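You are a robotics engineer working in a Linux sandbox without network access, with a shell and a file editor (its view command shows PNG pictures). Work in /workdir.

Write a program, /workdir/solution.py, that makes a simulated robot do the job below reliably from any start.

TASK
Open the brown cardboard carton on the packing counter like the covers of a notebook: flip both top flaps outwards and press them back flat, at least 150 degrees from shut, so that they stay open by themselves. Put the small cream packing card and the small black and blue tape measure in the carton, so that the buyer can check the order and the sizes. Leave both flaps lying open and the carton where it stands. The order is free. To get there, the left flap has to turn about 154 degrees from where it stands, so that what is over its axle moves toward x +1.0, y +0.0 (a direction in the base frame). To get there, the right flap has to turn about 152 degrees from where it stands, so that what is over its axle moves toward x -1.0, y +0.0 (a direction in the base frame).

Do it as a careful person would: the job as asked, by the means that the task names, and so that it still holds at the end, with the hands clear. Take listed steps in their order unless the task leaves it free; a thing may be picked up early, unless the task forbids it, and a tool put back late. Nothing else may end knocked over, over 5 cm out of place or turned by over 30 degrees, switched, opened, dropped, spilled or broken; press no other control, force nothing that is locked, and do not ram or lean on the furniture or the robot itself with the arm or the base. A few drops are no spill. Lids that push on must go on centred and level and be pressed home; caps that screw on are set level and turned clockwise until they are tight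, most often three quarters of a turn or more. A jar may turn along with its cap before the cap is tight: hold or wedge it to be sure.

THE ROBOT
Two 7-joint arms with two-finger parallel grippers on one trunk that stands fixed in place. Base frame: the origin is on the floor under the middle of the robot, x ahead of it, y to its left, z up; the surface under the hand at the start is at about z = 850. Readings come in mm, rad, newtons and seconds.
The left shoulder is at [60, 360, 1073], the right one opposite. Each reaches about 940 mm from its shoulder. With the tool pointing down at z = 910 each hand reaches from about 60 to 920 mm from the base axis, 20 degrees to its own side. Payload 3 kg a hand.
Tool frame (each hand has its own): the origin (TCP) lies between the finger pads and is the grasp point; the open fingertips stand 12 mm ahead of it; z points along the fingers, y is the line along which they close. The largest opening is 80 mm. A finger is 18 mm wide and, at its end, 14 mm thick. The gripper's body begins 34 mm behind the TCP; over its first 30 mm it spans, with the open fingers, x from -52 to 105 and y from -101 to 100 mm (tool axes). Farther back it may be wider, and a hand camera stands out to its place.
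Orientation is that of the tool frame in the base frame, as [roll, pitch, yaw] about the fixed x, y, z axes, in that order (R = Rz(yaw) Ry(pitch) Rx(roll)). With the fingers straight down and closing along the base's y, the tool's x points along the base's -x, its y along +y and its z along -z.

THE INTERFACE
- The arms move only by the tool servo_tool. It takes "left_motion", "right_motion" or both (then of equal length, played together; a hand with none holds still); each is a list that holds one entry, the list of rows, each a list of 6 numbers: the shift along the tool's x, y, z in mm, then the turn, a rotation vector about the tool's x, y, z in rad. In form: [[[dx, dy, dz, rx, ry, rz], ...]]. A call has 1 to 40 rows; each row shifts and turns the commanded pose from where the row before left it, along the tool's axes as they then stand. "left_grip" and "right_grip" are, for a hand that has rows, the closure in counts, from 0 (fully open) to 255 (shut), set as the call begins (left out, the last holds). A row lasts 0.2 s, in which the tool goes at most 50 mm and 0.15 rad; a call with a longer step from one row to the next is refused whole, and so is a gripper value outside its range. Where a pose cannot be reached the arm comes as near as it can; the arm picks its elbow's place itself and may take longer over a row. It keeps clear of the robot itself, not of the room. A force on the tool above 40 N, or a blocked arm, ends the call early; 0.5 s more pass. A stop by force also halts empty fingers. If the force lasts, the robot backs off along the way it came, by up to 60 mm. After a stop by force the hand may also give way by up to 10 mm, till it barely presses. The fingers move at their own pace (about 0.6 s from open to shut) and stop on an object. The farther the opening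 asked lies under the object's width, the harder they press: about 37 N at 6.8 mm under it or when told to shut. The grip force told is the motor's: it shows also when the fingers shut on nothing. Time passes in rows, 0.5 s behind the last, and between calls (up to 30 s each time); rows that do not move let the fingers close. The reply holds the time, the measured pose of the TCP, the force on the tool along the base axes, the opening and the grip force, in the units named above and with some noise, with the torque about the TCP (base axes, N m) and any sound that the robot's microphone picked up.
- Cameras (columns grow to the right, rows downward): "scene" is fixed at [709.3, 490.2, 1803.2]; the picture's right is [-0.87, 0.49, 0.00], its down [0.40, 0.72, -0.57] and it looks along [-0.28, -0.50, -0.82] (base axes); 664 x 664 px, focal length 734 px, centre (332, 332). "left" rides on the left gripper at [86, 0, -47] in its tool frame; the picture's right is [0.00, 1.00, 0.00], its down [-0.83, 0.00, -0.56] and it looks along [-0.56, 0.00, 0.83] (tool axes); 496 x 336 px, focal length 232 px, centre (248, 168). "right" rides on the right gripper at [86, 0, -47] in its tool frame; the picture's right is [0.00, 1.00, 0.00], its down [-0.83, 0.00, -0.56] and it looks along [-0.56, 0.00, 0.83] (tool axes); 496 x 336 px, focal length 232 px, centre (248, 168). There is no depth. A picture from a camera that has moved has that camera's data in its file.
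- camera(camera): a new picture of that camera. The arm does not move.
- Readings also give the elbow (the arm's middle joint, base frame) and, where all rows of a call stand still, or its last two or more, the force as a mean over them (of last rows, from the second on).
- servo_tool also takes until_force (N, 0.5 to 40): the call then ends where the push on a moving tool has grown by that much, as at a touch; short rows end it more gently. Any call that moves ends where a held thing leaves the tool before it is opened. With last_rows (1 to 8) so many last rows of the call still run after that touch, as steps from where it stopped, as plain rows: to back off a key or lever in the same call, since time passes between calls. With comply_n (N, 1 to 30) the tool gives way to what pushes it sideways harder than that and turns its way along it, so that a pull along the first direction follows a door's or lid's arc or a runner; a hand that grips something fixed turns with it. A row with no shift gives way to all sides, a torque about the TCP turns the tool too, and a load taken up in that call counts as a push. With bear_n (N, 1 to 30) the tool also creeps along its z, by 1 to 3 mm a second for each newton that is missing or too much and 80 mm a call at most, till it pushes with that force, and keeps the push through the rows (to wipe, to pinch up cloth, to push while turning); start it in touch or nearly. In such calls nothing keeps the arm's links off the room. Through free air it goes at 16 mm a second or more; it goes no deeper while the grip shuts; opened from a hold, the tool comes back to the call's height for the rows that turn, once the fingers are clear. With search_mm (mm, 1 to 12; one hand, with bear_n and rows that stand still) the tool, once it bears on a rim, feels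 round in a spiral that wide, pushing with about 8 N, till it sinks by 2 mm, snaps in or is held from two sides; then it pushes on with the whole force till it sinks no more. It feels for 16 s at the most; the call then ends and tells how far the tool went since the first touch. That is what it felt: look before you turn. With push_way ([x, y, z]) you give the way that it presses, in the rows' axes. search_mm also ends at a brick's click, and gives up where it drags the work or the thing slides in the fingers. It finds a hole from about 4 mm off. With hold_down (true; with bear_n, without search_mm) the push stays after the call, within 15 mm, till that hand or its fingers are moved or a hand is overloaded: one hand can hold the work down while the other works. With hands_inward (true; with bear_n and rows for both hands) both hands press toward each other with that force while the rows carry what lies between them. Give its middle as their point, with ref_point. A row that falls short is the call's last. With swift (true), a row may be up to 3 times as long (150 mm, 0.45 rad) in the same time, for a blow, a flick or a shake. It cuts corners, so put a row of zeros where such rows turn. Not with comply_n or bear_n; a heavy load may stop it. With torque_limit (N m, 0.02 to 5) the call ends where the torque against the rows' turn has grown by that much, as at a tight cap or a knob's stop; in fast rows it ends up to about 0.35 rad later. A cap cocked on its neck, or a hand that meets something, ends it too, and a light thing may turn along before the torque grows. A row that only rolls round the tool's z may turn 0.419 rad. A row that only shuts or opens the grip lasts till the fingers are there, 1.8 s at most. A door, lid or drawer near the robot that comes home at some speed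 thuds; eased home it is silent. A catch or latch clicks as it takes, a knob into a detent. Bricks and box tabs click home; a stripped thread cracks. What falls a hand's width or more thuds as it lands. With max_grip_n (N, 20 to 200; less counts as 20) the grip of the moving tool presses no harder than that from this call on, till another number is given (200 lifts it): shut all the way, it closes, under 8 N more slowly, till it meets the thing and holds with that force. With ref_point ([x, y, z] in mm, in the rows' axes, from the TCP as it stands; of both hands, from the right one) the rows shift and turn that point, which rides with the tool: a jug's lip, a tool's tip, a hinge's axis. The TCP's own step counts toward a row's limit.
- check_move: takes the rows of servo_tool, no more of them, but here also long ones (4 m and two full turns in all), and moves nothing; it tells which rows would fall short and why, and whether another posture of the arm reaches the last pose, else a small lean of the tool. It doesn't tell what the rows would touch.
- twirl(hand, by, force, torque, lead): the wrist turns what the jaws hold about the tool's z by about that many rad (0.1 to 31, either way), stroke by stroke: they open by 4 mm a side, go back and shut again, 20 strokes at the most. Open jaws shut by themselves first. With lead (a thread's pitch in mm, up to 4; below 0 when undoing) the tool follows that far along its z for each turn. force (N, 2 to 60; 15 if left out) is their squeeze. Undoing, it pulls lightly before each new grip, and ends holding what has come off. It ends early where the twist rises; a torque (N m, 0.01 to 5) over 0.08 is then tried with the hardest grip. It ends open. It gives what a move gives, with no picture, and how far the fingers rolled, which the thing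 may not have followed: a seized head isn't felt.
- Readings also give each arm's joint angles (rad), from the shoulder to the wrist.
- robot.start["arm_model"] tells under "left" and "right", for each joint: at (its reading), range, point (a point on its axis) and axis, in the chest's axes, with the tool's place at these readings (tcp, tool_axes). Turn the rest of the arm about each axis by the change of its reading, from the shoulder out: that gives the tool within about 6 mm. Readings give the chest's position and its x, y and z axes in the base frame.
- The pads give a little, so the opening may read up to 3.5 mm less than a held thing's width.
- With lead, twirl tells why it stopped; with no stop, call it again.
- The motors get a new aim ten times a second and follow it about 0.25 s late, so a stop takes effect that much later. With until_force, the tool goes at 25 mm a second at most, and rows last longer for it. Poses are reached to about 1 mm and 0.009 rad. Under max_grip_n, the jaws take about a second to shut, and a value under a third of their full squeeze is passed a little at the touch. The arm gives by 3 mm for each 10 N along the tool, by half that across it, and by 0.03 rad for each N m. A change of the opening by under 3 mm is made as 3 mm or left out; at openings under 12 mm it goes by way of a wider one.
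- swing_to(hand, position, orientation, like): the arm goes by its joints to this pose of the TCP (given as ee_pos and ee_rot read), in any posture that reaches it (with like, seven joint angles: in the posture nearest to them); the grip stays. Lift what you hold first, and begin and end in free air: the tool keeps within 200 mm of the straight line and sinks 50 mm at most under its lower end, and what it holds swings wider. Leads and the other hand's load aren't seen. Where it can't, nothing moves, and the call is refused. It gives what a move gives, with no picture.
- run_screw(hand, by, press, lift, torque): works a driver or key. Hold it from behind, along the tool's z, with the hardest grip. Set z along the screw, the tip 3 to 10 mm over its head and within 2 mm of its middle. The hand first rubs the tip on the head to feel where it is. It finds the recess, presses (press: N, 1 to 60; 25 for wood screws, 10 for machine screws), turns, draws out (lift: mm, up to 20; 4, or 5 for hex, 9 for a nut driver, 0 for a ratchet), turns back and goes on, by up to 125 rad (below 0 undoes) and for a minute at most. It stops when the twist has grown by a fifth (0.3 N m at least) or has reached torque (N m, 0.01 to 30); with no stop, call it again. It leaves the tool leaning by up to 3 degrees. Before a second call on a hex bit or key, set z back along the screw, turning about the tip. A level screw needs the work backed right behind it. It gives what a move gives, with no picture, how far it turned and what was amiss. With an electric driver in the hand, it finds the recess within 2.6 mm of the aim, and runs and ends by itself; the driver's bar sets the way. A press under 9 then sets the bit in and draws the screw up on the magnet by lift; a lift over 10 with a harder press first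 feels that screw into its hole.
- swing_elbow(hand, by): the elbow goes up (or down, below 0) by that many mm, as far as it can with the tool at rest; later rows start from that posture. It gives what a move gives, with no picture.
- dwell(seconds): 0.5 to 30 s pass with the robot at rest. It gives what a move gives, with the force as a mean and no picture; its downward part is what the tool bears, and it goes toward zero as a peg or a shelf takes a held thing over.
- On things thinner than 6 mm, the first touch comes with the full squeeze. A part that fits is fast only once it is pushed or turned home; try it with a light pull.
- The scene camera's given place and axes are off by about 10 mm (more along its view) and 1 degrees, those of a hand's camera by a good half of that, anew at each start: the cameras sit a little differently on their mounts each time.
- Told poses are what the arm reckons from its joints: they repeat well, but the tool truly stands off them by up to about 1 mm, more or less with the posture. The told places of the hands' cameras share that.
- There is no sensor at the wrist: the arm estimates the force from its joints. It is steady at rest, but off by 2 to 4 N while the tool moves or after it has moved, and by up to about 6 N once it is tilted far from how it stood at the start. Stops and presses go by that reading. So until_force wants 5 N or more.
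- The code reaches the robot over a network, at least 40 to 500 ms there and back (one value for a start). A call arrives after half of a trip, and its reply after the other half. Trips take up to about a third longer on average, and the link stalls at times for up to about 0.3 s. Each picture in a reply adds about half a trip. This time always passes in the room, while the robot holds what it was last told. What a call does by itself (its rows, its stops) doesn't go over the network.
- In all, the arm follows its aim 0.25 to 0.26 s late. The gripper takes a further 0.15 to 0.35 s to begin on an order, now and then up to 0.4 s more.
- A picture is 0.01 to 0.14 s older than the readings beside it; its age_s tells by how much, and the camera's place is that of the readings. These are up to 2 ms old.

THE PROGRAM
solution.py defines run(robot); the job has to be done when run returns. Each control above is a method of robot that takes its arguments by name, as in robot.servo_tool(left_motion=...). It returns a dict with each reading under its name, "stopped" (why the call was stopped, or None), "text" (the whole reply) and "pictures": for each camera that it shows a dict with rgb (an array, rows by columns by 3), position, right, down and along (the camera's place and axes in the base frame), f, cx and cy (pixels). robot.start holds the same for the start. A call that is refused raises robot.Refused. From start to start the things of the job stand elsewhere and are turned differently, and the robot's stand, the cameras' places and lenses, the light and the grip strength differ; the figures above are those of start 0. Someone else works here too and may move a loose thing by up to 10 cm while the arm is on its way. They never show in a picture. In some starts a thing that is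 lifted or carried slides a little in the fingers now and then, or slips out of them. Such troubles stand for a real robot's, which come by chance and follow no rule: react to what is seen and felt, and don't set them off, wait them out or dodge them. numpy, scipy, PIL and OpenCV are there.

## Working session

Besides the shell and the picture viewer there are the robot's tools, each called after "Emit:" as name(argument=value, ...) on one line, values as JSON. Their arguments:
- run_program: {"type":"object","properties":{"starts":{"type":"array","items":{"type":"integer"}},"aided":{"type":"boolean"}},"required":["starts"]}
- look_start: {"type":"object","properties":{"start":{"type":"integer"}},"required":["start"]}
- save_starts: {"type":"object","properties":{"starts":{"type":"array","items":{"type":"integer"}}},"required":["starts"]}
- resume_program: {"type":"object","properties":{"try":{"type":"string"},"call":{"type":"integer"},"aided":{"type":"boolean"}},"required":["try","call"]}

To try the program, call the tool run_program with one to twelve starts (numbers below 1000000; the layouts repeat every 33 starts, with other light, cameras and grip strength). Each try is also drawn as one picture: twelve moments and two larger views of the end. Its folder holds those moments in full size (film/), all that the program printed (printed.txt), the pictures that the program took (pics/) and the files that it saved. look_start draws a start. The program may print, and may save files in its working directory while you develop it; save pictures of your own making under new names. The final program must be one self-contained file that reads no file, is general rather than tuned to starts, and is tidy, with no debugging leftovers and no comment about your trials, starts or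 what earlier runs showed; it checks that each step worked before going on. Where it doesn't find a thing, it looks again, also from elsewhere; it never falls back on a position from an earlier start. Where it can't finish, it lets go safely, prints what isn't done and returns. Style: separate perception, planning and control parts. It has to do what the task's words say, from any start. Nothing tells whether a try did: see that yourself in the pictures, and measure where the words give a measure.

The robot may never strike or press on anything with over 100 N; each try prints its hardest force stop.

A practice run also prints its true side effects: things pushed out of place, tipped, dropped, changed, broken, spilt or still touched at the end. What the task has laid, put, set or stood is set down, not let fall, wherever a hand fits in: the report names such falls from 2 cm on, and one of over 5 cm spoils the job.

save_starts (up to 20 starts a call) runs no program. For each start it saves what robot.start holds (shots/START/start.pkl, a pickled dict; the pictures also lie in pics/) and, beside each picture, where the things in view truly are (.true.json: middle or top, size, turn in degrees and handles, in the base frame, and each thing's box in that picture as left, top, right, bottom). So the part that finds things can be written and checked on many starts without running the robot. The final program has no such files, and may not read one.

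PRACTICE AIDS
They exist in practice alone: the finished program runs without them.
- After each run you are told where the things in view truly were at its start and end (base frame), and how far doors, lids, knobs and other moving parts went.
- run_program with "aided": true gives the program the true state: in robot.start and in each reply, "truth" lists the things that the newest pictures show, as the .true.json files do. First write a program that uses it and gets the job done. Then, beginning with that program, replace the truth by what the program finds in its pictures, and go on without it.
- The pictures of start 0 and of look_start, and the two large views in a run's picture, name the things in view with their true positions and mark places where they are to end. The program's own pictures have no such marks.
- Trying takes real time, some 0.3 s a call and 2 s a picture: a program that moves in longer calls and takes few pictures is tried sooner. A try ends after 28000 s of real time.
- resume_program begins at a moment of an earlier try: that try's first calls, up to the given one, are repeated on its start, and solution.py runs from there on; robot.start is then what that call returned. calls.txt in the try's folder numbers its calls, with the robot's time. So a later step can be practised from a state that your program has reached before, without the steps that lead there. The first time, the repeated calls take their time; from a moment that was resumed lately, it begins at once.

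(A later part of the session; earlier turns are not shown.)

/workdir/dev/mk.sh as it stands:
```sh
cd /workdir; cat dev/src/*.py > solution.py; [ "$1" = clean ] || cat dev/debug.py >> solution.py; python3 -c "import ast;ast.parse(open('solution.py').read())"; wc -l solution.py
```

Emit:
run_program(starts=[248,249,250,251,252,253,254,255,256])

```text
start 248: the program ran to its end; ended at 275 s after 139 calls; force stops 0; side effects: none; picture: runs/070_start248/film.png
truly, at the start (base frame, mm): left flap middle [635.0, 102.0, 952.0], turned to 10.8 degrees (shut 0.0, open 170.0); right flap middle [591.0, -14.0, 954.0], turned to 12.9 degrees (shut 0.0, open 170.0); packing card middle [510.0, -420.0, 850.0], turned -90.0 degrees; unsealed red-marked Brivenn t-shirt carton middle [613.0, 44.0, 895.0], turned -110.0 degrees; tape measure middle [602.0, 289.0, 883.0], turned -87.0 degrees; bagged t-shirt middle [614.0, 42.0, 917.0]; bagged t-shirt middle [612.0, 43.0, 892.0]; bagged t-shirt middle [610.0, 45.0, 867.0]; rubber stamp middle [680.0, -330.0, 889.0], turned -90.0 degrees
truly, at the end (base frame, mm): left flap middle [673.0, 209.0, 955.0], turned to 166.2 degrees (shut 0.0, open 170.0); right flap middle [554.0, -120.0, 953.0], turned to 168.2 degrees (shut 0.0, open 170.0); packing card middle [752.0, -9.0, 890.0], turned -111.0 degrees; unsealed red-marked Brivenn t-shirt carton middle [614.0, 45.0, 895.0], turned -110.0 degrees; tape measure middle [461.0, 100.0, 887.0], turned -110.0 degrees
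truly, parts that move: left flap turns from 0 (shut) to 170 (open) degrees: 10.8 at the start, 3.2 to 166.2 on the way, 166.2 at the end; right flap turns from 0 (shut) to 170 (open) degrees: 12.9 at the start, 12.9 to 168.2 on the way, 168.2 at the end; cash box key turns from 0 (shut) to 90 (open) degrees: 0 at the start, 0 to 0 on the way, 0 at the end; top packing counter drawer slides from 0 (shut) to 488 (open) mm: 0 at the start, 0 to 0 on the way, 0 at the end; iron heat dial turns from 0 (shut) to 270 (open) degrees: 0 at the start, 0 to 0 on the way, 0 at the end; cash box lid turns from 0 (shut) to 105 (open) degrees: -0 at the start, -0 to -0 on the way, -0 at the end
Done.

start 249: the program ran to its end; ended at 256 s after 135 calls; force stops 0; side effects: none; picture: runs/070_start249/film.png
truly, at the start (base frame, mm): left flap middle [673.0, 3.0, 952.0], turned to 10.8 degrees (shut 0.0, open 170.0); right flap middle [549.0, 9.0, 954.0], turned to 12.9 degrees (shut 0.0, open 170.0); packing card middle [460.0, -420.0, 850.0], turned -90.0 degrees; unsealed red-marked Brivenn t-shirt carton middle [611.0, 6.0, 895.0], turned 177.0 degrees; tape measure middle [704.0, 320.0, 883.0], turned -60.0 degrees; rubber stamp middle [630.0, -330.0, 889.0], turned -90.0 degrees; bagged t-shirt middle [609.0, 4.0, 917.0]; bagged t-shirt middle [610.0, 7.0, 892.0]; bagged t-shirt middle [611.0, 9.0, 867.0]; lid middle [850.0, 100.0, 1060.0], turned -90.0 degrees; ink pad middle [810.0, -320.0, 858.0], turned -90.0 degrees
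truly, at the end (base frame, mm): left flap middle [782.0, 0.0, 951.0], turned to 170.0 degrees (shut 0.0, open 170.0); right flap middle [433.0, 14.0, 956.0], turned to 165.3 degrees (shut 0.0, open 170.0); packing card middle [607.0, -158.0, 888.0], turned -2.0 degrees; unsealed red-marked Brivenn t-shirt carton middle [607.0, 7.0, 895.0], turned 178.0 degrees; tape measure middle [613.0, 168.0, 887.0], turned 178.0 degrees; rubber stamp middle [630.0, -330.0, 889.0], turned -90.0 degrees
truly, parts that move: left flap turns from 0 (shut) to 170 (open) degrees: 10.8 at the start, 10.8 to 170 on the way, 170 at the end; right flap turns from 0 (shut) to 170 (open) degrees: 12.9 at the start, -0 to 165.3 on the way, 165.3 at the end; cash box key turns from 0 (shut) to 90 (open) degrees: 0 at the start, 0 to 0 on the way, 0 at the end; cash box lid turns from 0 (shut) to 105 (open) degrees: -0 at the start, -0 to -0 on the way, -0 at the end; iron heat dial turns from 0 (shut) to 270 (open) degrees: 0 at the start, 0 to 0 on the way, 0 at the end; top packing counter drawer slides from 0 (shut) to 488 (open) mm: 0 at the start, 0 to 0 on the way, 0 at the end
Done.

start 250: the program ran to its end; ended at 229 s after 118 calls; force stops 0; side effects: none; picture: runs/070_start250/film.png
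truly, at the start (base frame, mm): left flap middle [754.0, 123.0, 952.0], turned to 10.8 degrees (shut 0.0, open 170.0); right flap middle [633.0, 95.0, 954.0], turned to 12.9 degrees (shut 0.0, open 170.0); packing card middle [560.0, -320.0, 850.0], turned -90.0 degrees; unsealed red-marked Brivenn t-shirt carton middle [694.0, 109.0, 895.0], turned -167.0 degrees; tape measure middle [519.0, 441.0, 883.0], turned -16.0 degrees; bagged t-shirt middle [693.0, 107.0, 917.0]; handkerchief middle [629.0, 682.0, 863.0], its own corners [[804.0, 498.0, 865.0], [808.0, 834.0, 862.0], [473.0, 852.0, 864.0], [469.0, 515.0, 863.0]], 100% lying open
truly, at the end (base frame, mm): left flap middle [860.0, 151.0, 951.0], turned to 170.0 degrees (shut 0.0, open 170.0); right flap middle [521.0, 68.0, 956.0], turned to 165.2 degrees (shut 0.0, open 170.0); packing card middle [626.0, 246.0, 890.0], turned 14.0 degrees; unsealed red-marked Brivenn t-shirt carton middle [690.0, 109.0, 895.0], turned -166.0 degrees; tape measure middle [730.0, -47.0, 887.0], turned 14.0 degrees
truly, parts that move: left flap turns from 0 (shut) to 170 (open) degrees: 10.8 at the start, 10.8 to 170 on the way, 170 at the end; right flap turns from 0 (shut) to 170 (open) degrees: 12.9 at the start, 0.4 to 165.2 on the way, 165.2 at the end; top packing counter drawer slides from 0 (shut) to 488 (open) mm: 0 at the start, 0 to 0 on the way, 0 at the end; cash box key turns from 0 (shut) to 90 (open) degrees: 0 at the start, 0 to 0 on the way, 0 at the end; cash box lid turns from 0 (shut) to 105 (open) degrees: -0 at the start, -0 to -0 on the way, -0 at the end
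Done.

start 251: the program ran to its end; ended at 272 s after 132 calls; force stops 0; side effects: none; picture: runs/070_start251/film.png
truly, at the start (base frame, mm): left flap middle [572.0, 121.0, 952.0], turned to 10.8 degrees (shut 0.0, open 170.0); right flap middle [453.0, 85.0, 954.0], turned to 12.9 degrees (shut 0.0, open 170.0); packing card middle [410.0, -370.0, 850.0], turned -90.0 degrees; unsealed red-marked Brivenn t-shirt carton middle [513.0, 103.0, 895.0], turned -163.0 degrees; tape measure middle [530.0, 385.0, 883.0], turned 165.0 degrees; rubber stamp middle [580.0, -280.0, 889.0], turned -90.0 degrees; bagged t-shirt middle [512.0, 100.0, 917.0]; ink pad middle [760.0, -270.0, 858.0], turned -90.0 degrees; bagged t-shirt middle [512.0, 103.0, 892.0]; lid middle [800.0, 150.0, 1060.0], turned -90.0 degrees; tape dispenser middle [810.0, -70.0, 886.0], turned -90.0 degrees; bagged t-shirt middle [512.0, 106.0, 867.0]; handkerchief middle [479.0, 632.0, 863.0], its own corners [[654.0, 448.0, 865.0], [658.0, 784.0, 862.0], [323.0, 802.0, 864.0], [319.0, 465.0, 863.0]], 100% lying open; tabletop ironing board middle [480.0, 630.0, 856.0], turned 90.0 degrees; iron plug middle [885.0, 490.0, 1050.0], turned -90.0 degrees
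truly, at the end (base frame, mm): left flap middle [678.0, 153.0, 952.0], turned to 169.0 degrees (shut 0.0, open 170.0); right flap middle [343.0, 52.0, 955.0], turned to 165.4 degrees (shut 0.0, open 170.0); packing card middle [556.0, -39.0, 890.0], turned -163.0 degrees; unsealed red-marked Brivenn t-shirt carton middle [510.0, 102.0, 895.0], turned -163.0 degrees; tape measure middle [463.0, 257.0, 887.0], turned 17.0 degrees
truly, parts that move: left flap turns from 0 (shut) to 170 (open) degrees: 10.8 at the start, 10.8 to 169 on the way, 169 at the end; right flap turns from 0 (shut) to 170 (open) degrees: 12.9 at the start, -0 to 165.4 on the way, 165.4 at the end; cash box key turns from 0 (shut) to 90 (open) degrees: 0 at the start, 0 to 0 on the way, 0 at the end; cash box lid turns from 0 (shut) to 105 (open) degrees: -0 at the start, -0 to -0 on the way, -0 at the end; iron heat dial turns from 0 (shut) to 270 (open) degrees: 0 at the start, 0 to 0 on the way, 0 at the end; top packing counter drawer slides from 0 (shut) to 488 (open) mm: 0 at the start, 0 to 0 on the way, 0 at the end
put the tape measure in: it has slipped out of the fingers
Done.

start 252: the program ran to its end; ended at 240 s after 129 calls; force stops 0; side effects: none; picture: runs/070_start252/film.png
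truly, at the start (base frame, mm): left flap middle [621.0, 96.0, 952.0], turned to 10.8 degrees (shut 0.0, open 170.0); right flap middle [503.0, 60.0, 954.0], turned to 12.9 degrees (shut 0.0, open 170.0); packing card middle [410.0, -320.0, 850.0], turned -90.0 degrees; unsealed red-marked Brivenn t-shirt carton middle [562.0, 78.0, 895.0], turned -163.0 degrees; tape measure middle [440.0, 401.0, 883.0], turned -117.0 degrees; lid middle [800.0, 200.0, 1060.0], turned -90.0 degrees; bagged t-shirt middle [561.0, 75.0, 917.0]; bagged t-shirt middle [561.0, 78.0, 892.0]; water bottle middle [800.0, 200.0, 956.0], turned -90.0 degrees; rubber stamp middle [580.0, -230.0, 889.0], turned -90.0 degrees
truly, at the end (base frame, mm): left flap middle [726.0, 129.0, 953.0], turned to 168.3 degrees (shut 0.0, open 170.0); right flap middle [392.0, 26.0, 955.0], turned to 165.7 degrees (shut 0.0, open 170.0); packing card middle [577.0, -74.0, 890.0], turned -162.0 degrees; unsealed red-marked Brivenn t-shirt carton middle [558.0, 77.0, 895.0], turned -163.0 degrees; tape measure middle [509.0, 233.0, 887.0], turned -164.0 degrees; rubber stamp middle [580.0, -230.0, 889.0], turned -90.0 degrees; lid middle [800.0, 200.0, 1060.0], turned -90.0 degrees
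truly, parts that move: left flap turns from 0 (shut) to 170 (open) degrees: 10.8 at the start, 10.8 to 168.3 on the way, 168.3 at the end; right flap turns from 0 (shut) to 170 (open) degrees: 12.9 at the start, 0 to 165.7 on the way, 165.7 at the end; cash box key turns from 0 (shut) to 90 (open) degrees: 0 at the start, 0 to 0 on the way, 0 at the end; cash box lid turns from 0 (shut) to 105 (open) degrees: -0 at the start, -0 to -0 on the way, -0 at the end; top packing counter drawer slides from 0 (shut) to 488 (open) mm: 0 at the start, 0 to 0 on the way, 0 at the end
Done.

start 253: the program ran to its end; ended at 324 s after 156 calls; force stops 0; side effects: none; picture: runs/070_start253/film.png
truly, at the start (base frame, mm): left flap middle [668.0, 114.0, 952.0], turned to 10.8 degrees (shut 0.0, open 170.0); right flap middle [552.0, 159.0, 954.0], turned to 12.9 degrees (shut 0.0, open 170.0); packing card middle [460.0, -370.0, 850.0], turned -90.0 degrees; unsealed red-marked Brivenn t-shirt carton middle [610.0, 136.0, 895.0], turned 159.0 degrees; tape measure middle [384.0, 333.0, 883.0], turned 132.0 degrees; rubber stamp middle [630.0, -280.0, 889.0], turned -90.0 degrees; bagged t-shirt middle [607.0, 135.0, 917.0]; ink pad middle [810.0, -270.0, 858.0], turned -90.0 degrees; bagged t-shirt middle [609.0, 137.0, 892.0]; tape dispenser middle [860.0, -70.0, 886.0], turned -90.0 degrees; lid middle [850.0, 150.0, 1060.0], turned -90.0 degrees; bagged t-shirt middle [611.0, 139.0, 867.0]
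truly, at the end (base frame, mm): left flap middle [771.0, 72.0, 954.0], turned to 166.6 degrees (shut 0.0, open 170.0); right flap middle [446.0, 203.0, 955.0], turned to 165.9 degrees (shut 0.0, open 170.0); packing card middle [543.0, -14.0, 888.0], turned -22.0 degrees; unsealed red-marked Brivenn t-shirt carton middle [608.0, 137.0, 895.0], turned 158.0 degrees; tape measure middle [670.0, 289.0, 887.0], turned 157.0 degrees; rubber stamp middle [630.0, -280.0, 889.0], turned -90.0 degrees
truly, parts that move: left flap turns from 0 (shut) to 170 (open) degrees: 10.8 at the start, 10.8 to 166.8 on the way, 166.6 at the end; right flap turns from 0 (shut) to 170 (open) degrees: 12.9 at the start, 0.2 to 165.9 on the way, 165.9 at the end; iron heat dial turns from 0 (shut) to 270 (open) degrees: 0 at the start, 0 to 0 on the way, 0 at the end; top packing counter drawer slides from 0 (shut) to 488 (open) mm: 0 at the start, 0 to 0 on the way, 0 at the end; cash box key turns from 0 (shut) to 90 (open) degrees: 0 at the start, 0 to 0 on the way, 0 at the end; cash box lid turns from 0 (shut) to 105 (open) degrees: -0 at the start, -0 to -0 on the way, -0 at the end
Done.

start 254: the program ran to its end; ended at 512 s after 430 calls; force stops 0; side effects: none; picture: runs/070_start254/film.png
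truly, at the start (base frame, mm): left flap middle [727.0, -15.0, 952.0], turned to 10.8 degrees (shut 0.0, open 170.0); right flap middle [669.0, 95.0, 954.0], turned to 12.9 degrees (shut 0.0, open 170.0); packing card middle [610.0, -420.0, 850.0], turned -90.0 degrees; unsealed red-marked Brivenn t-shirt carton middle [698.0, 40.0, 895.0], turned 118.0 degrees; tape measure middle [807.0, 304.0, 883.0], turned -58.0 degrees; bagged t-shirt middle [695.0, 41.0, 917.0]; bagged t-shirt middle [698.0, 41.0, 892.0]; bagged t-shirt middle [701.0, 41.0, 867.0]; rubber stamp middle [780.0, -330.0, 889.0], turned -90.0 degrees
truly, at the end (base frame, mm): left flap middle [782.0, -111.0, 951.0], turned to 169.9 degrees (shut 0.0, open 170.0); right flap middle [612.0, 195.0, 955.0], turned to 165.7 degrees (shut 0.0, open 170.0); packing card middle [558.0, -47.0, 888.0], turned -61.0 degrees; unsealed red-marked Brivenn t-shirt carton middle [697.0, 42.0, 895.0], turned 119.0 degrees; tape measure middle [839.0, 121.0, 887.0], turned -62.0 degrees
truly, parts that move: left flap turns from 0 (shut) to 170 (open) degrees: 10.8 at the start, 10.8 to 169.9 on the way, 169.9 at the end; right flap turns from 0 (shut) to 170 (open) degrees: 12.9 at the start, 0.4 to 165.7 on the way, 165.7 at the end; top packing counter drawer slides from 0 (shut) to 488 (open) mm: 0 at the start, 0 to 0 on the way, 0 at the end; cash box key turns from 0 (shut) to 90 (open) degrees: 0 at the start, 0 to 0 on the way, 0 at the end; cash box lid turns from 0 (shut) to 105 (open) degrees: -0 at the start, -0 to -0 on the way, -0 at the end
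put the tape measure in: there is no room for the hand, or no arm reaches
put the tape measure in: there is no room for the hand, or no arm reaches
open the near flap: there is no room for the hand, or no arm reaches
open the near flap: there is no room for the hand, or no arm reaches
open the near flap: there is no room for the hand, or no arm reaches
open the near flap: there is no room for the hand, or no arm reaches
put the card in: the carton is not open
put the card in: the carton is not open
put the card in: the carton is not open
put the card in: the carton is not open
open the near flap: there is no room for the hand, or no arm reaches
Done.

start 255: the program ran to its end; ended at 328 s after 147 calls; force stops 0; side effects: none; picture: runs/070_start255/film.png
truly, at the start (base frame, mm): left flap middle [696.0, 40.0, 952.0], turned to 10.8 degrees (shut 0.0, open 170.0); right flap middle [573.0, 56.0, 954.0], turned to 12.9 degrees (shut 0.0, open 170.0); packing card middle [460.0, -320.0, 850.0], turned -90.0 degrees; unsealed red-marked Brivenn t-shirt carton middle [635.0, 48.0, 895.0], turned 173.0 degrees; tape measure middle [429.0, 395.0, 883.0], turned 21.0 degrees; lid middle [850.0, 200.0, 1060.0], turned -90.0 degrees; water bottle middle [850.0, 200.0, 956.0], turned -90.0 degrees; bagged t-shirt middle [633.0, 46.0, 917.0]; rubber stamp middle [630.0, -230.0, 889.0], turned -90.0 degrees; tumbler middle [850.0, 320.0, 896.0], turned -90.0 degrees; iron plug middle [935.0, 540.0, 1050.0], turned -90.0 degrees; pen pot middle [860.0, 460.0, 899.0], turned -90.0 degrees
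truly, at the end (base frame, mm): left flap middle [803.0, 27.0, 951.0], turned to 170.0 degrees (shut 0.0, open 170.0); right flap middle [456.0, 71.0, 955.0], turned to 165.6 degrees (shut 0.0, open 170.0); packing card middle [602.0, -115.0, 889.0], turned -7.0 degrees; unsealed red-marked Brivenn t-shirt carton middle [629.0, 49.0, 895.0], turned 173.0 degrees; tape measure middle [649.0, 210.0, 887.0], turned -7.0 degrees; lid middle [856.0, 244.0, 1060.0], turned -90.0 degrees; rubber stamp middle [630.0, -230.0, 889.0], turned -90.0 degrees
truly, parts that move: left flap turns from 0 (shut) to 170 (open) degrees: 10.8 at the start, 10.8 to 170 on the way, 170 at the end; right flap turns from 0 (shut) to 170 (open) degrees: 12.9 at the start, -0 to 165.6 on the way, 165.6 at the end; cash box key turns from 0 (shut) to 90 (open) degrees: 0 at the start, 0 to 0 on the way, 0 at the end; cash box lid turns from 0 (shut) to 105 (open) degrees: -0 at the start, -0 to -0 on the way, -0 at the end; top packing counter drawer slides from 0 (shut) to 488 (open) mm: 0 at the start, 0 to 0 on the way, 0 at the end
Done.

start 256: the program ran to its end; ended at 212 s after 117 calls; force stops 0; side effects: none; picture: runs/070_start256/film.png
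truly, at the start (base frame, mm): left flap middle [723.0, 21.0, 952.0], turned to 10.8 degrees (shut 0.0, open 170.0); right flap middle [689.0, -98.0, 954.0], turned to 12.9 degrees (shut 0.0, open 170.0); packing card middle [610.0, -420.0, 850.0], turned -90.0 degrees; unsealed red-marked Brivenn t-shirt carton middle [706.0, -38.0, 895.0], turned -106.0 degrees; tape measure middle [813.0, 322.0, 883.0], turned 135.0 degrees; bagged t-shirt middle [707.0, -40.0, 917.0]; bagged t-shirt middle [705.0, -39.0, 892.0]; rubber stamp middle [780.0, -330.0, 889.0], turned -90.0 degrees; bagged t-shirt middle [703.0, -37.0, 867.0]
truly, at the end (base frame, mm): left flap middle [756.0, 130.0, 955.0], turned to 165.6 degrees (shut 0.0, open 170.0); right flap middle [657.0, -205.0, 952.0], turned to 168.9 degrees (shut 0.0, open 170.0); packing card middle [839.0, -111.0, 890.0], turned -107.0 degrees; unsealed red-marked Brivenn t-shirt carton middle [706.0, -37.0, 895.0], turned -106.0 degrees; tape measure middle [550.0, 9.0, 887.0], turned -106.0 degrees
truly, parts that move: left flap turns from 0 (shut) to 170 (open) degrees: 10.8 at the start, 2.3 to 165.6 on the way, 165.6 at the end; right flap turns from 0 (shut) to 170 (open) degrees: 12.9 at the start, 12.9 to 168.9 on the way, 168.9 at the end; top packing counter drawer slides from 0 (shut) to 488 (open) mm: 0 at the start, 0 to 0 on the way, 0 at the end; cash box key turns from 0 (shut) to 90 (open) degrees: 0 at the start, 0 to 0 on the way, 0 at the end; iron heat dial turns from 0 (shut) to 270 (open) degrees: 0 at the start, 0 to 0 on the way, 0 at the end; cash box lid turns from 0 (shut) to 105 (open) degrees: -0 at the start, -0 to -0 on the way, -0 at the end
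Done.
```

```bash
cd /workdir; awk '{print $1,$2,$4}' runs/070_start254/calls.txt | awk '{if($3==p){n++}else{if(p!="")printf "%s:%s x%d | ", s,p,n; p=$3;n=1;s=$1"@"$2}}END{print s,p,n}' | fold -w 220; ls runs | grep -E "start(23|56|89|122|155|188|221)$"; cat dev/rp.py; cat dev/sub.py | head -30
```

```text
1@1.9:servo_tool x1 | 2@2.0:camera x2 | 4@4.7:servo_tool x1 | 5@4.8:camera x2 | 7@7.5:servo_tool x1 | 8@7.7:camera x2 | 10@9.8:servo_tool x1 | 11@9.9:camera x2 | 13@13.0:servo_tool x1 | 14@13.1:camera x2 | 16@37.3:check_
move x1 | 17@41.5:servo_tool x1 | 18@41.6:camera x1 | 19@42.1:check_move x1 | 20@42.9:servo_tool x7 | 27@55.0:check_move x1 | 28@58.4:servo_tool x1 | 29@58.5:camera x2 | 31@65.0:check_move x1 | 32@72.9:servo_tool x1 | 33
@73.0:camera x1 | 34@74.6:check_move x4 | 38@83.6:servo_tool x2 | 40@86.3:camera x1 | 41@88.0:check_move x1 | 42@89.8:servo_tool x1 | 43@90.0:camera x1 | 44@92.3:check_move x1 | 45@93.1:servo_tool x2 | 47@96.8:camera x1 
| 48@98.9:servo_tool x2 | 50@100.9:check_move x16 | 66@104.8:servo_tool x5 | 71@114.6:check_move x1 | 72@120.5:servo_tool x1 | 73@124.1:swing_to x2 | 75@126.9:servo_tool x1 | 76@127.0:camera x2 | 78@133.6:check_move x1 |
 79@140.0:servo_tool x1 | 80@140.1:camera x1 | 81@142.6:check_move x2 | 83@151.3:servo_tool x2 | 85@154.1:camera x1 | 86@156.6:check_move x1 | 87@157.5:servo_tool x2 | 89@161.2:camera x1 | 90@163.3:servo_tool x2 | 92@165
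.3:check_move x14 | 106@169.8:servo_tool x5 | 111@179.5:check_move x1 | 112@185.3:servo_tool x1 | 113@188.6:swing_to x2 | 115@191.7:servo_tool x1 | 116@191.8:camera x2 | 118@198.6:check_move x1 | 119@205.0:servo_tool x1 
| 120@205.1:camera x1 | 121@207.0:check_move x1 | 122@208.8:servo_tool x1 | 123@208.9:camera x1 | 124@210.8:check_move x1 | 125@211.6:servo_tool x2 | 127@215.4:camera x1 | 128@217.6:servo_tool x2 | 130@219.5:check_move x
5 | 135@225.7:servo_tool x5 | 140@236.2:camera x1 | 141@236.7:check_move x2 | 143@243.5:servo_tool x1 | 144@245.1:swing_to x2 | 146@248.1:servo_tool x1 | 147@248.2:camera x2 | 149@249.7:check_move x1 | 150@255.3:servo_to
ol x1 | 151@255.5:camera x1 | 152@255.8:check_move x21 | 173@258.9:swing_to x3 | 176@260.7:check_move x1 | 177@265.9:servo_tool x1 | 178@265.9:camera x2 | 180@267.3:check_move x1 | 181@272.6:servo_tool x1 | 182@272.7:cam
era x1 | 183@273.1:check_move x21 | 204@276.6:swing_to x3 | 207@278.3:check_move x1 | 208@283.4:servo_tool x1 | 209@283.4:camera x2 | 211@284.8:check_move x3 | 214@290.2:servo_tool x1 | 215@290.3:camera x1 | 216@290.8:ch
eck_move x21 | 237@294.0:swing_to x3 | 240@295.7:check_move x1 | 241@300.9:servo_tool x1 | 242@301.0:camera x2 | 244@302.6:check_move x3 | 247@308.1:servo_tool x1 | 248@308.2:camera x1 | 249@308.7:check_move x21 | 270@31
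1.8:swing_to x3 | 273@313.5:check_move x1 | 274@318.7:servo_tool x1 | 275@318.8:camera x2 | 277@321.1:swing_to x3 | 280@322.8:camera x2 | 282@324.8:swing_to x3 | 285@326.6:camera x2 | 287@328.6:swing_to x3 | 290@330.4:ca
mera x2 | 292@332.2:swing_to x3 | 295@333.9:camera x2 | 297@335.8:check_move x1 | 298@340.8:servo_tool x1 | 299@340.9:camera x1 | 300@341.3:check_move x20 | 320@344.4:swing_to x3 | 323@346.1:check_move x1 | 324@350.6:ser
vo_tool x1 | 325@350.7:camera x2 | 327@352.7:check_move x5 | 332@358.1:servo_tool x1 | 333@358.2:camera x1 | 334@358.7:check_move x1 | 335@360.7:servo_tool x7 | 342@373.7:swing_to x3 | 345@375.4:check_move x1 | 346@381.2
:servo_tool x1 | 347@381.3:camera x2 | 349@384.5:check_move x1 | 350@389.5:servo_tool x1 | 351@389.6:camera x1 | 352@392.2:check_move x1 | 353@393.3:servo_tool x1 | 354@393.4:camera x1 | 355@396.0:check_move x1 | 356@397
.0:servo_tool x1 | 357@397.1:camera x1 | 358@399.6:check_move x1 | 359@400.4:servo_tool x2 | 361@404.1:camera x1 | 362@406.5:servo_tool x2 | 364@408.5:check_move x1 | 365@412.3:servo_tool x5 | 370@426.5:camera x1 | 371@4
26.7:check_move x1 | 372@431.1:servo_tool x1 | 373@432.1:swing_to x2 | 375@434.8:servo_tool x1 | 376@434.9:camera x2 | 378@439.0:check_move x2 | 380@443.5:servo_tool x1 | 381@443.6:camera x1 | 382@444.1:check_move x1 | 3
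83@444.9:servo_tool x3 | 386@447.9:camera x1 | 387@449.8:servo_tool x3 | 390@454.9:camera x1 | 391@455.2:check_move x1 | 392@456.0:servo_tool x1 | 393@456.1:camera x1 | 394@456.3:check_move x1 | 395@457.1:servo_tool x3 |
 398@460.1:camera x1 | 399@462.0:servo_tool x3 | 402@464.7:camera x1 | 403@465.1:check_move x1 | 404@469.3:servo_tool x1 | 405@469.4:camera x1 | 406@474.5:servo_tool x4 | 410@479.2:camera x1 | 411@481.8:servo_tool x1 | 4
12@481.9:check_move x1 | 413@487.7:servo_tool x2 | 415@489.3:camera x1 | 416@489.8:check_move x1 | 417@493.2:servo_tool x4 | 421@502.6:camera x1 | 422@502.8:check_move x1 | 423@504.6:servo_tool x1 | 424@505.4:swing_to x2
 | 426@506.3:check_move x1 | 427@510.6:servo_tool x2 | 429@512.1 camera 2
008_start56
013_start23
017_start23
018_start23
020_start23
021_start23
024_start23
055_start122
058_start155
063_start221
import glob,time,sys,pickle,os
os.chdir('/workdir/dev')
exec(''.join(open(f).read() for f in sorted(glob.glob('src/[012]*.py'))))
import vis
np.set_printoptions(precision=1,suppress=True,linewidth=200)
def T(tr,k):
    r=[t for n,t in tr.items() if k in n]; return r[0] if r else None
def unplain(x):
    if isinstance(x,tuple) and len(x)==2 and isinstance(x[0],str) and x[0]=='Scene': x[1].setdefault('shoulders',None); x[1].setdefault('unseen',set())
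    if isinstance(x,tuple) and len(x)==2 and isinstance(x[1],dict): return globals()[x[0]](**{k:unplain(v) for k,v in x[1].items()})
    return x
def rundir(n): return n if os.path.isdir(n) else '../runs/'+n
def recs(d): return pickle.load(open(rundir(d)+'/rec.pkl','rb'))
def picfile(d,n,h):
    fs=sorted(glob.glob(rundir(d)+'/pics/*.png')); return f'{rundir(d)}/pics/000_{h}.png' if n==0 else [f for f in fs if '/000_' not in f][n-1]
def getviews(d,r): return [View(vis.load(picfile(d,f,h)),h,o,Lens(m,t)) for f,h,o,m,t in r['views']]
def get(d,i):
    r=recs(d)[i]; return getviews(d,r),[unplain(a) for a in r['args']],r
def draw(v,hulls,col=(0,255,0),im=None,s=2):
    if im is None: im=cv2.resize(np.clip(v.rgb,0,255).astype(np.uint8),None,fx=s,fy=s)
    for h in hulls:
        p=((v.project(h)+.5)*s-.5); cv2.polylines(im,[cv2.convexHull(np.clip(p,-1e4,1e4).astype(np.int32))],True,col,1)
    return im
def sub(f,a,b):
    f='/workdir/dev/'+f; s=open(f).read(); assert s.count(a)==1,(f,a,s.count(a)); open(f,'w').write(s.replace(a,b))
```

View /workdir/runs/070_start254/film.png

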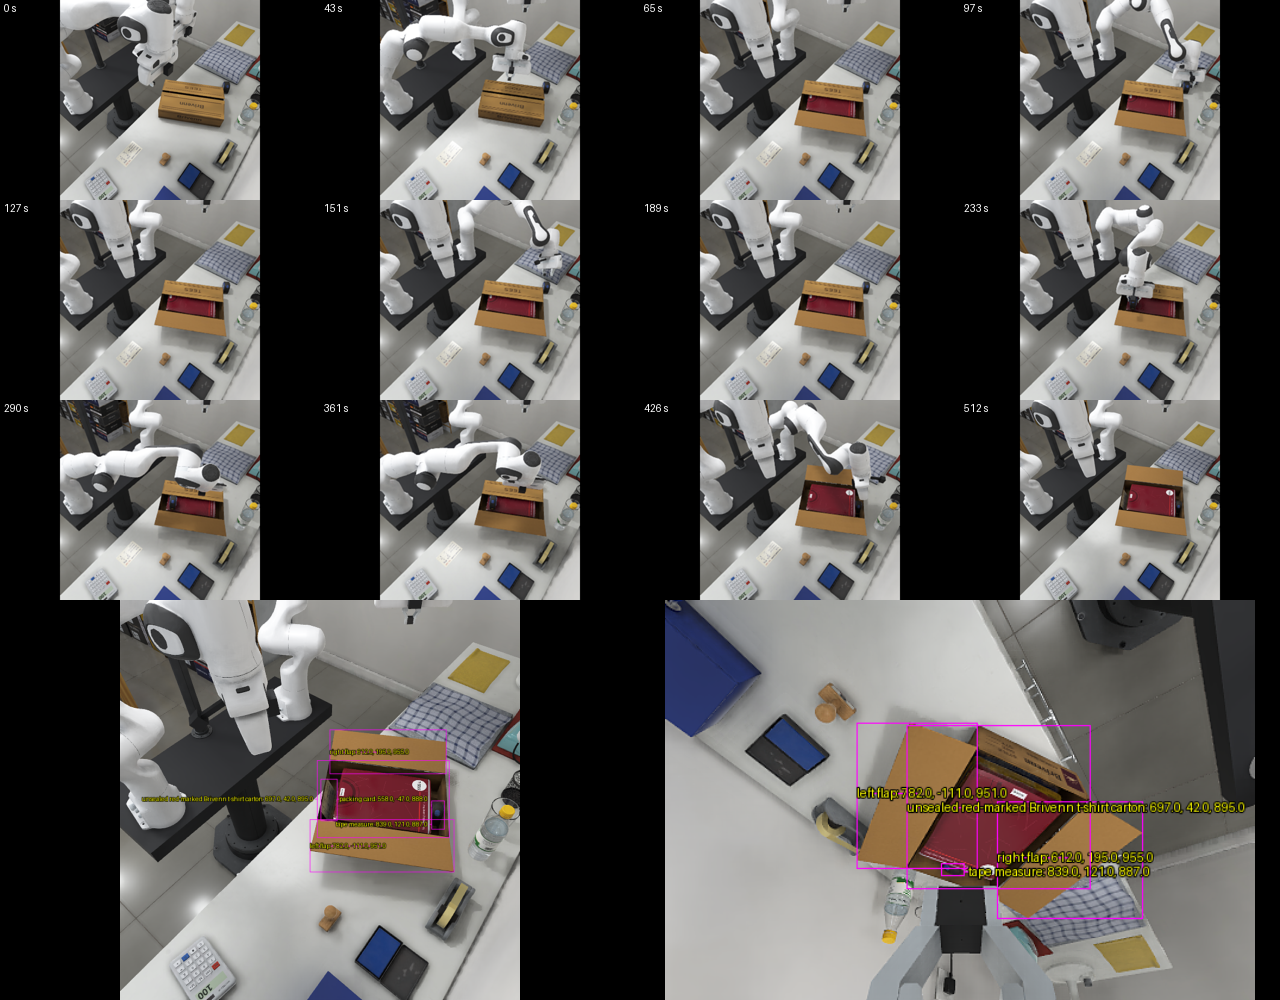

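```bash
cd /workdir; sh dev/mk.sh
```

```text
2074 solution.py
```

Emit:
run_program(starts=[254,287,320], aided=true)

```text
start 254: the program ran to its end; ended at 406 s after 243 calls; force stops 0; side effects: none; picture: runs/071_start254/film.png
truly, at the start (base frame, mm): left flap middle [727.0, -15.0, 952.0], turned to 10.8 degrees (shut 0.0, open 170.0); right flap middle [669.0, 95.0, 954.0], turned to 12.9 degrees (shut 0.0, open 170.0); packing card middle [610.0, -420.0, 850.0], turned -90.0 degrees; unsealed red-marked Brivenn t-shirt carton middle [698.0, 40.0, 895.0], turned 118.0 degrees; tape measure middle [807.0, 304.0, 883.0], turned -58.0 degrees; bagged t-shirt middle [695.0, 41.0, 917.0]; bagged t-shirt middle [698.0, 41.0, 892.0]; bagged t-shirt middle [701.0, 41.0, 867.0]; rubber stamp middle [780.0, -330.0, 889.0], turned -90.0 degrees
truly, at the end (base frame, mm): left flap middle [778.0, -115.0, 952.0], turned to 168.7 degrees (shut 0.0, open 170.0); right flap middle [617.0, 196.0, 955.0], turned to 165.9 degrees (shut 0.0, open 170.0); packing card middle [555.0, -44.0, 888.0], turned -63.0 degrees; unsealed red-marked Brivenn t-shirt carton middle [697.0, 41.0, 895.0], turned 117.0 degrees; tape measure middle [839.0, 113.0, 887.0], turned -63.0 degrees
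truly, parts that move: left flap turns from 0 (shut) to 170 (open) degrees: 10.8 at the start, 10.8 to 168.7 on the way, 168.7 at the end; right flap turns from 0 (shut) to 170 (open) degrees: 12.9 at the start, 0.1 to 165.9 on the way, 165.9 at the end; top packing counter drawer slides from 0 (shut) to 488 (open) mm: 0 at the start, 0 to 0 on the way, 0 at the end; cash box key turns from 0 (shut) to 90 (open) degrees: 0 at the start, 0 to 0 on the way, 0 at the end; cash box lid turns from 0 (shut) to 105 (open) degrees: -0 at the start, -0 to -0 on the way, -0 at the end
put the tape measure in: there is no room for the hand, or no arm reaches
put the tape measure in: there is no room for the hand, or no arm reaches
put the card in: the card is not where it was
Done.

start 287: the program ran to its end; ended at 458 s after 603 calls; force stops 0; side effects: none; picture: runs/071_start287/film.png
truly, at the start (base frame, mm): left flap middle [727.0, -14.0, 952.0], turned to 10.8 degrees (shut 0.0, open 170.0); right flap middle [669.0, 95.0, 954.0], turned to 12.9 degrees (shut 0.0, open 170.0); packing card middle [610.0, -420.0, 850.0], turned -90.0 degrees; unsealed red-marked Brivenn t-shirt carton middle [698.0, 40.0, 895.0], turned 118.0 degrees; tape measure middle [807.0, 304.0, 883.0], turned -58.0 degrees; rubber stamp middle [780.0, -330.0, 889.0], turned -90.0 degrees; bagged t-shirt middle [695.0, 41.0, 917.0]; bagged t-shirt middle [698.0, 41.0, 892.0]; bagged t-shirt middle [701.0, 42.0, 867.0]
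truly, at the end (base frame, mm): left flap middle [781.0, -116.0, 955.0], turned to 165.9 degrees (shut 0.0, open 170.0); right flap middle [671.0, 91.0, 942.0], turned to 0.9 degrees (shut 0.0, open 170.0); packing card middle [610.0, -420.0, 850.0], turned -90.0 degrees; unsealed red-marked Brivenn t-shirt carton middle [699.0, 38.0, 895.0], turned 118.0 degrees; tape measure middle [632.0, -63.0, 961.0], turned -62.0 degrees
truly, parts that move: left flap turns from 0 (shut) to 170 (open) degrees: 10.8 at the start, 10.8 to 165.9 on the way, 165.9 at the end; right flap turns from 0 (shut) to 170 (open) degrees: 12.9 at the start, 0.9 to 12.9 on the way, 0.9 at the end; top packing counter drawer slides from 0 (shut) to 488 (open) mm: 0 at the start, 0 to 0 on the way, 0 at the end; cash box key turns from 0 (shut) to 90 (open) degrees: 0 at the start, 0 to 0 on the way, 0 at the end; iron heat dial turns from 0 (shut) to 270 (open) degrees: 0 at the start, 0 to 0 on the way, 0 at the end
put the tape measure in: the left hand fell short
put the tape measure in: there is no room for the hand, or no arm reaches
open the near flap: there is no room for the hand, or no arm reaches
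open the near flap: there is no room for the hand, or no arm reaches
open the near flap: there is no room for the hand, or no arm reaches
open the near flap: there is no room for the hand, or no arm reaches
put the card in: the carton is not open
put the card in: the carton is not open
put the card in: the carton is not open
put the card in: the carton is not open
open the near flap: there is no room for the hand, or no arm reaches
open the near flap: there is no room for the hand, or no arm reaches
open the near flap: there is no room for the hand, or no arm reaches
open the near flap: there is no room for the hand, or no arm reaches
put the card in: the carton is not open
put the card in: the carton is not open
put the card in: the carton is not open
put the card in: the carton is not open
Not done: open the near flap, put the card in

start 320: the program ran to its end; ended at 317 s after 163 calls; force stops 0; side effects: none; picture: runs/071_start320/film.png
truly, at the start (base frame, mm): left flap middle [727.0, -15.0, 952.0], turned to 10.8 degrees (shut 0.0, open 170.0); right flap middle [669.0, 95.0, 954.0], turned to 12.9 degrees (shut 0.0, open 170.0); packing card middle [610.0, -420.0, 850.0], turned -90.0 degrees; unsealed red-marked Brivenn t-shirt carton middle [698.0, 40.0, 895.0], turned 118.0 degrees; tape measure middle [807.0, 304.0, 883.0], turned -58.0 degrees; bagged t-shirt middle [695.0, 41.0, 917.0]; bagged t-shirt middle [698.0, 41.0, 892.0]; bagged t-shirt middle [701.0, 41.0, 867.0]
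truly, at the end (base frame, mm): left flap middle [778.0, -115.0, 953.0], turned to 167.6 degrees (shut 0.0, open 170.0); right flap middle [617.0, 195.0, 954.0], turned to 166.5 degrees (shut 0.0, open 170.0); packing card middle [555.0, -42.0, 888.0], turned -63.0 degrees; unsealed red-marked Brivenn t-shirt carton middle [697.0, 40.0, 895.0], turned 117.0 degrees; tape measure middle [839.0, 115.0, 887.0], turned -64.0 degrees
truly, parts that move: left flap turns from 0 (shut) to 170 (open) degrees: 10.8 at the start, 10.8 to 167.6 on the way, 167.6 at the end; right flap turns from 0 (shut) to 170 (open) degrees: 12.9 at the start, 0.2 to 166.5 on the way, 166.5 at the end; top packing counter drawer slides from 0 (shut) to 488 (open) mm: 0 at the start, 0 to 0 on the way, 0 at the end; cash box key turns from 0 (shut) to 90 (open) degrees: 0 at the start, 0 to 0 on the way, 0 at the end; iron heat dial turns from 0 (shut) to 270 (open) degrees: 0 at the start, 0 to 0 on the way, 0 at the end; cash box lid turns from 0 (shut) to 105 (open) degrees: -0 at the start, -0 to -0 on the way, -0 at the end
Done.
```

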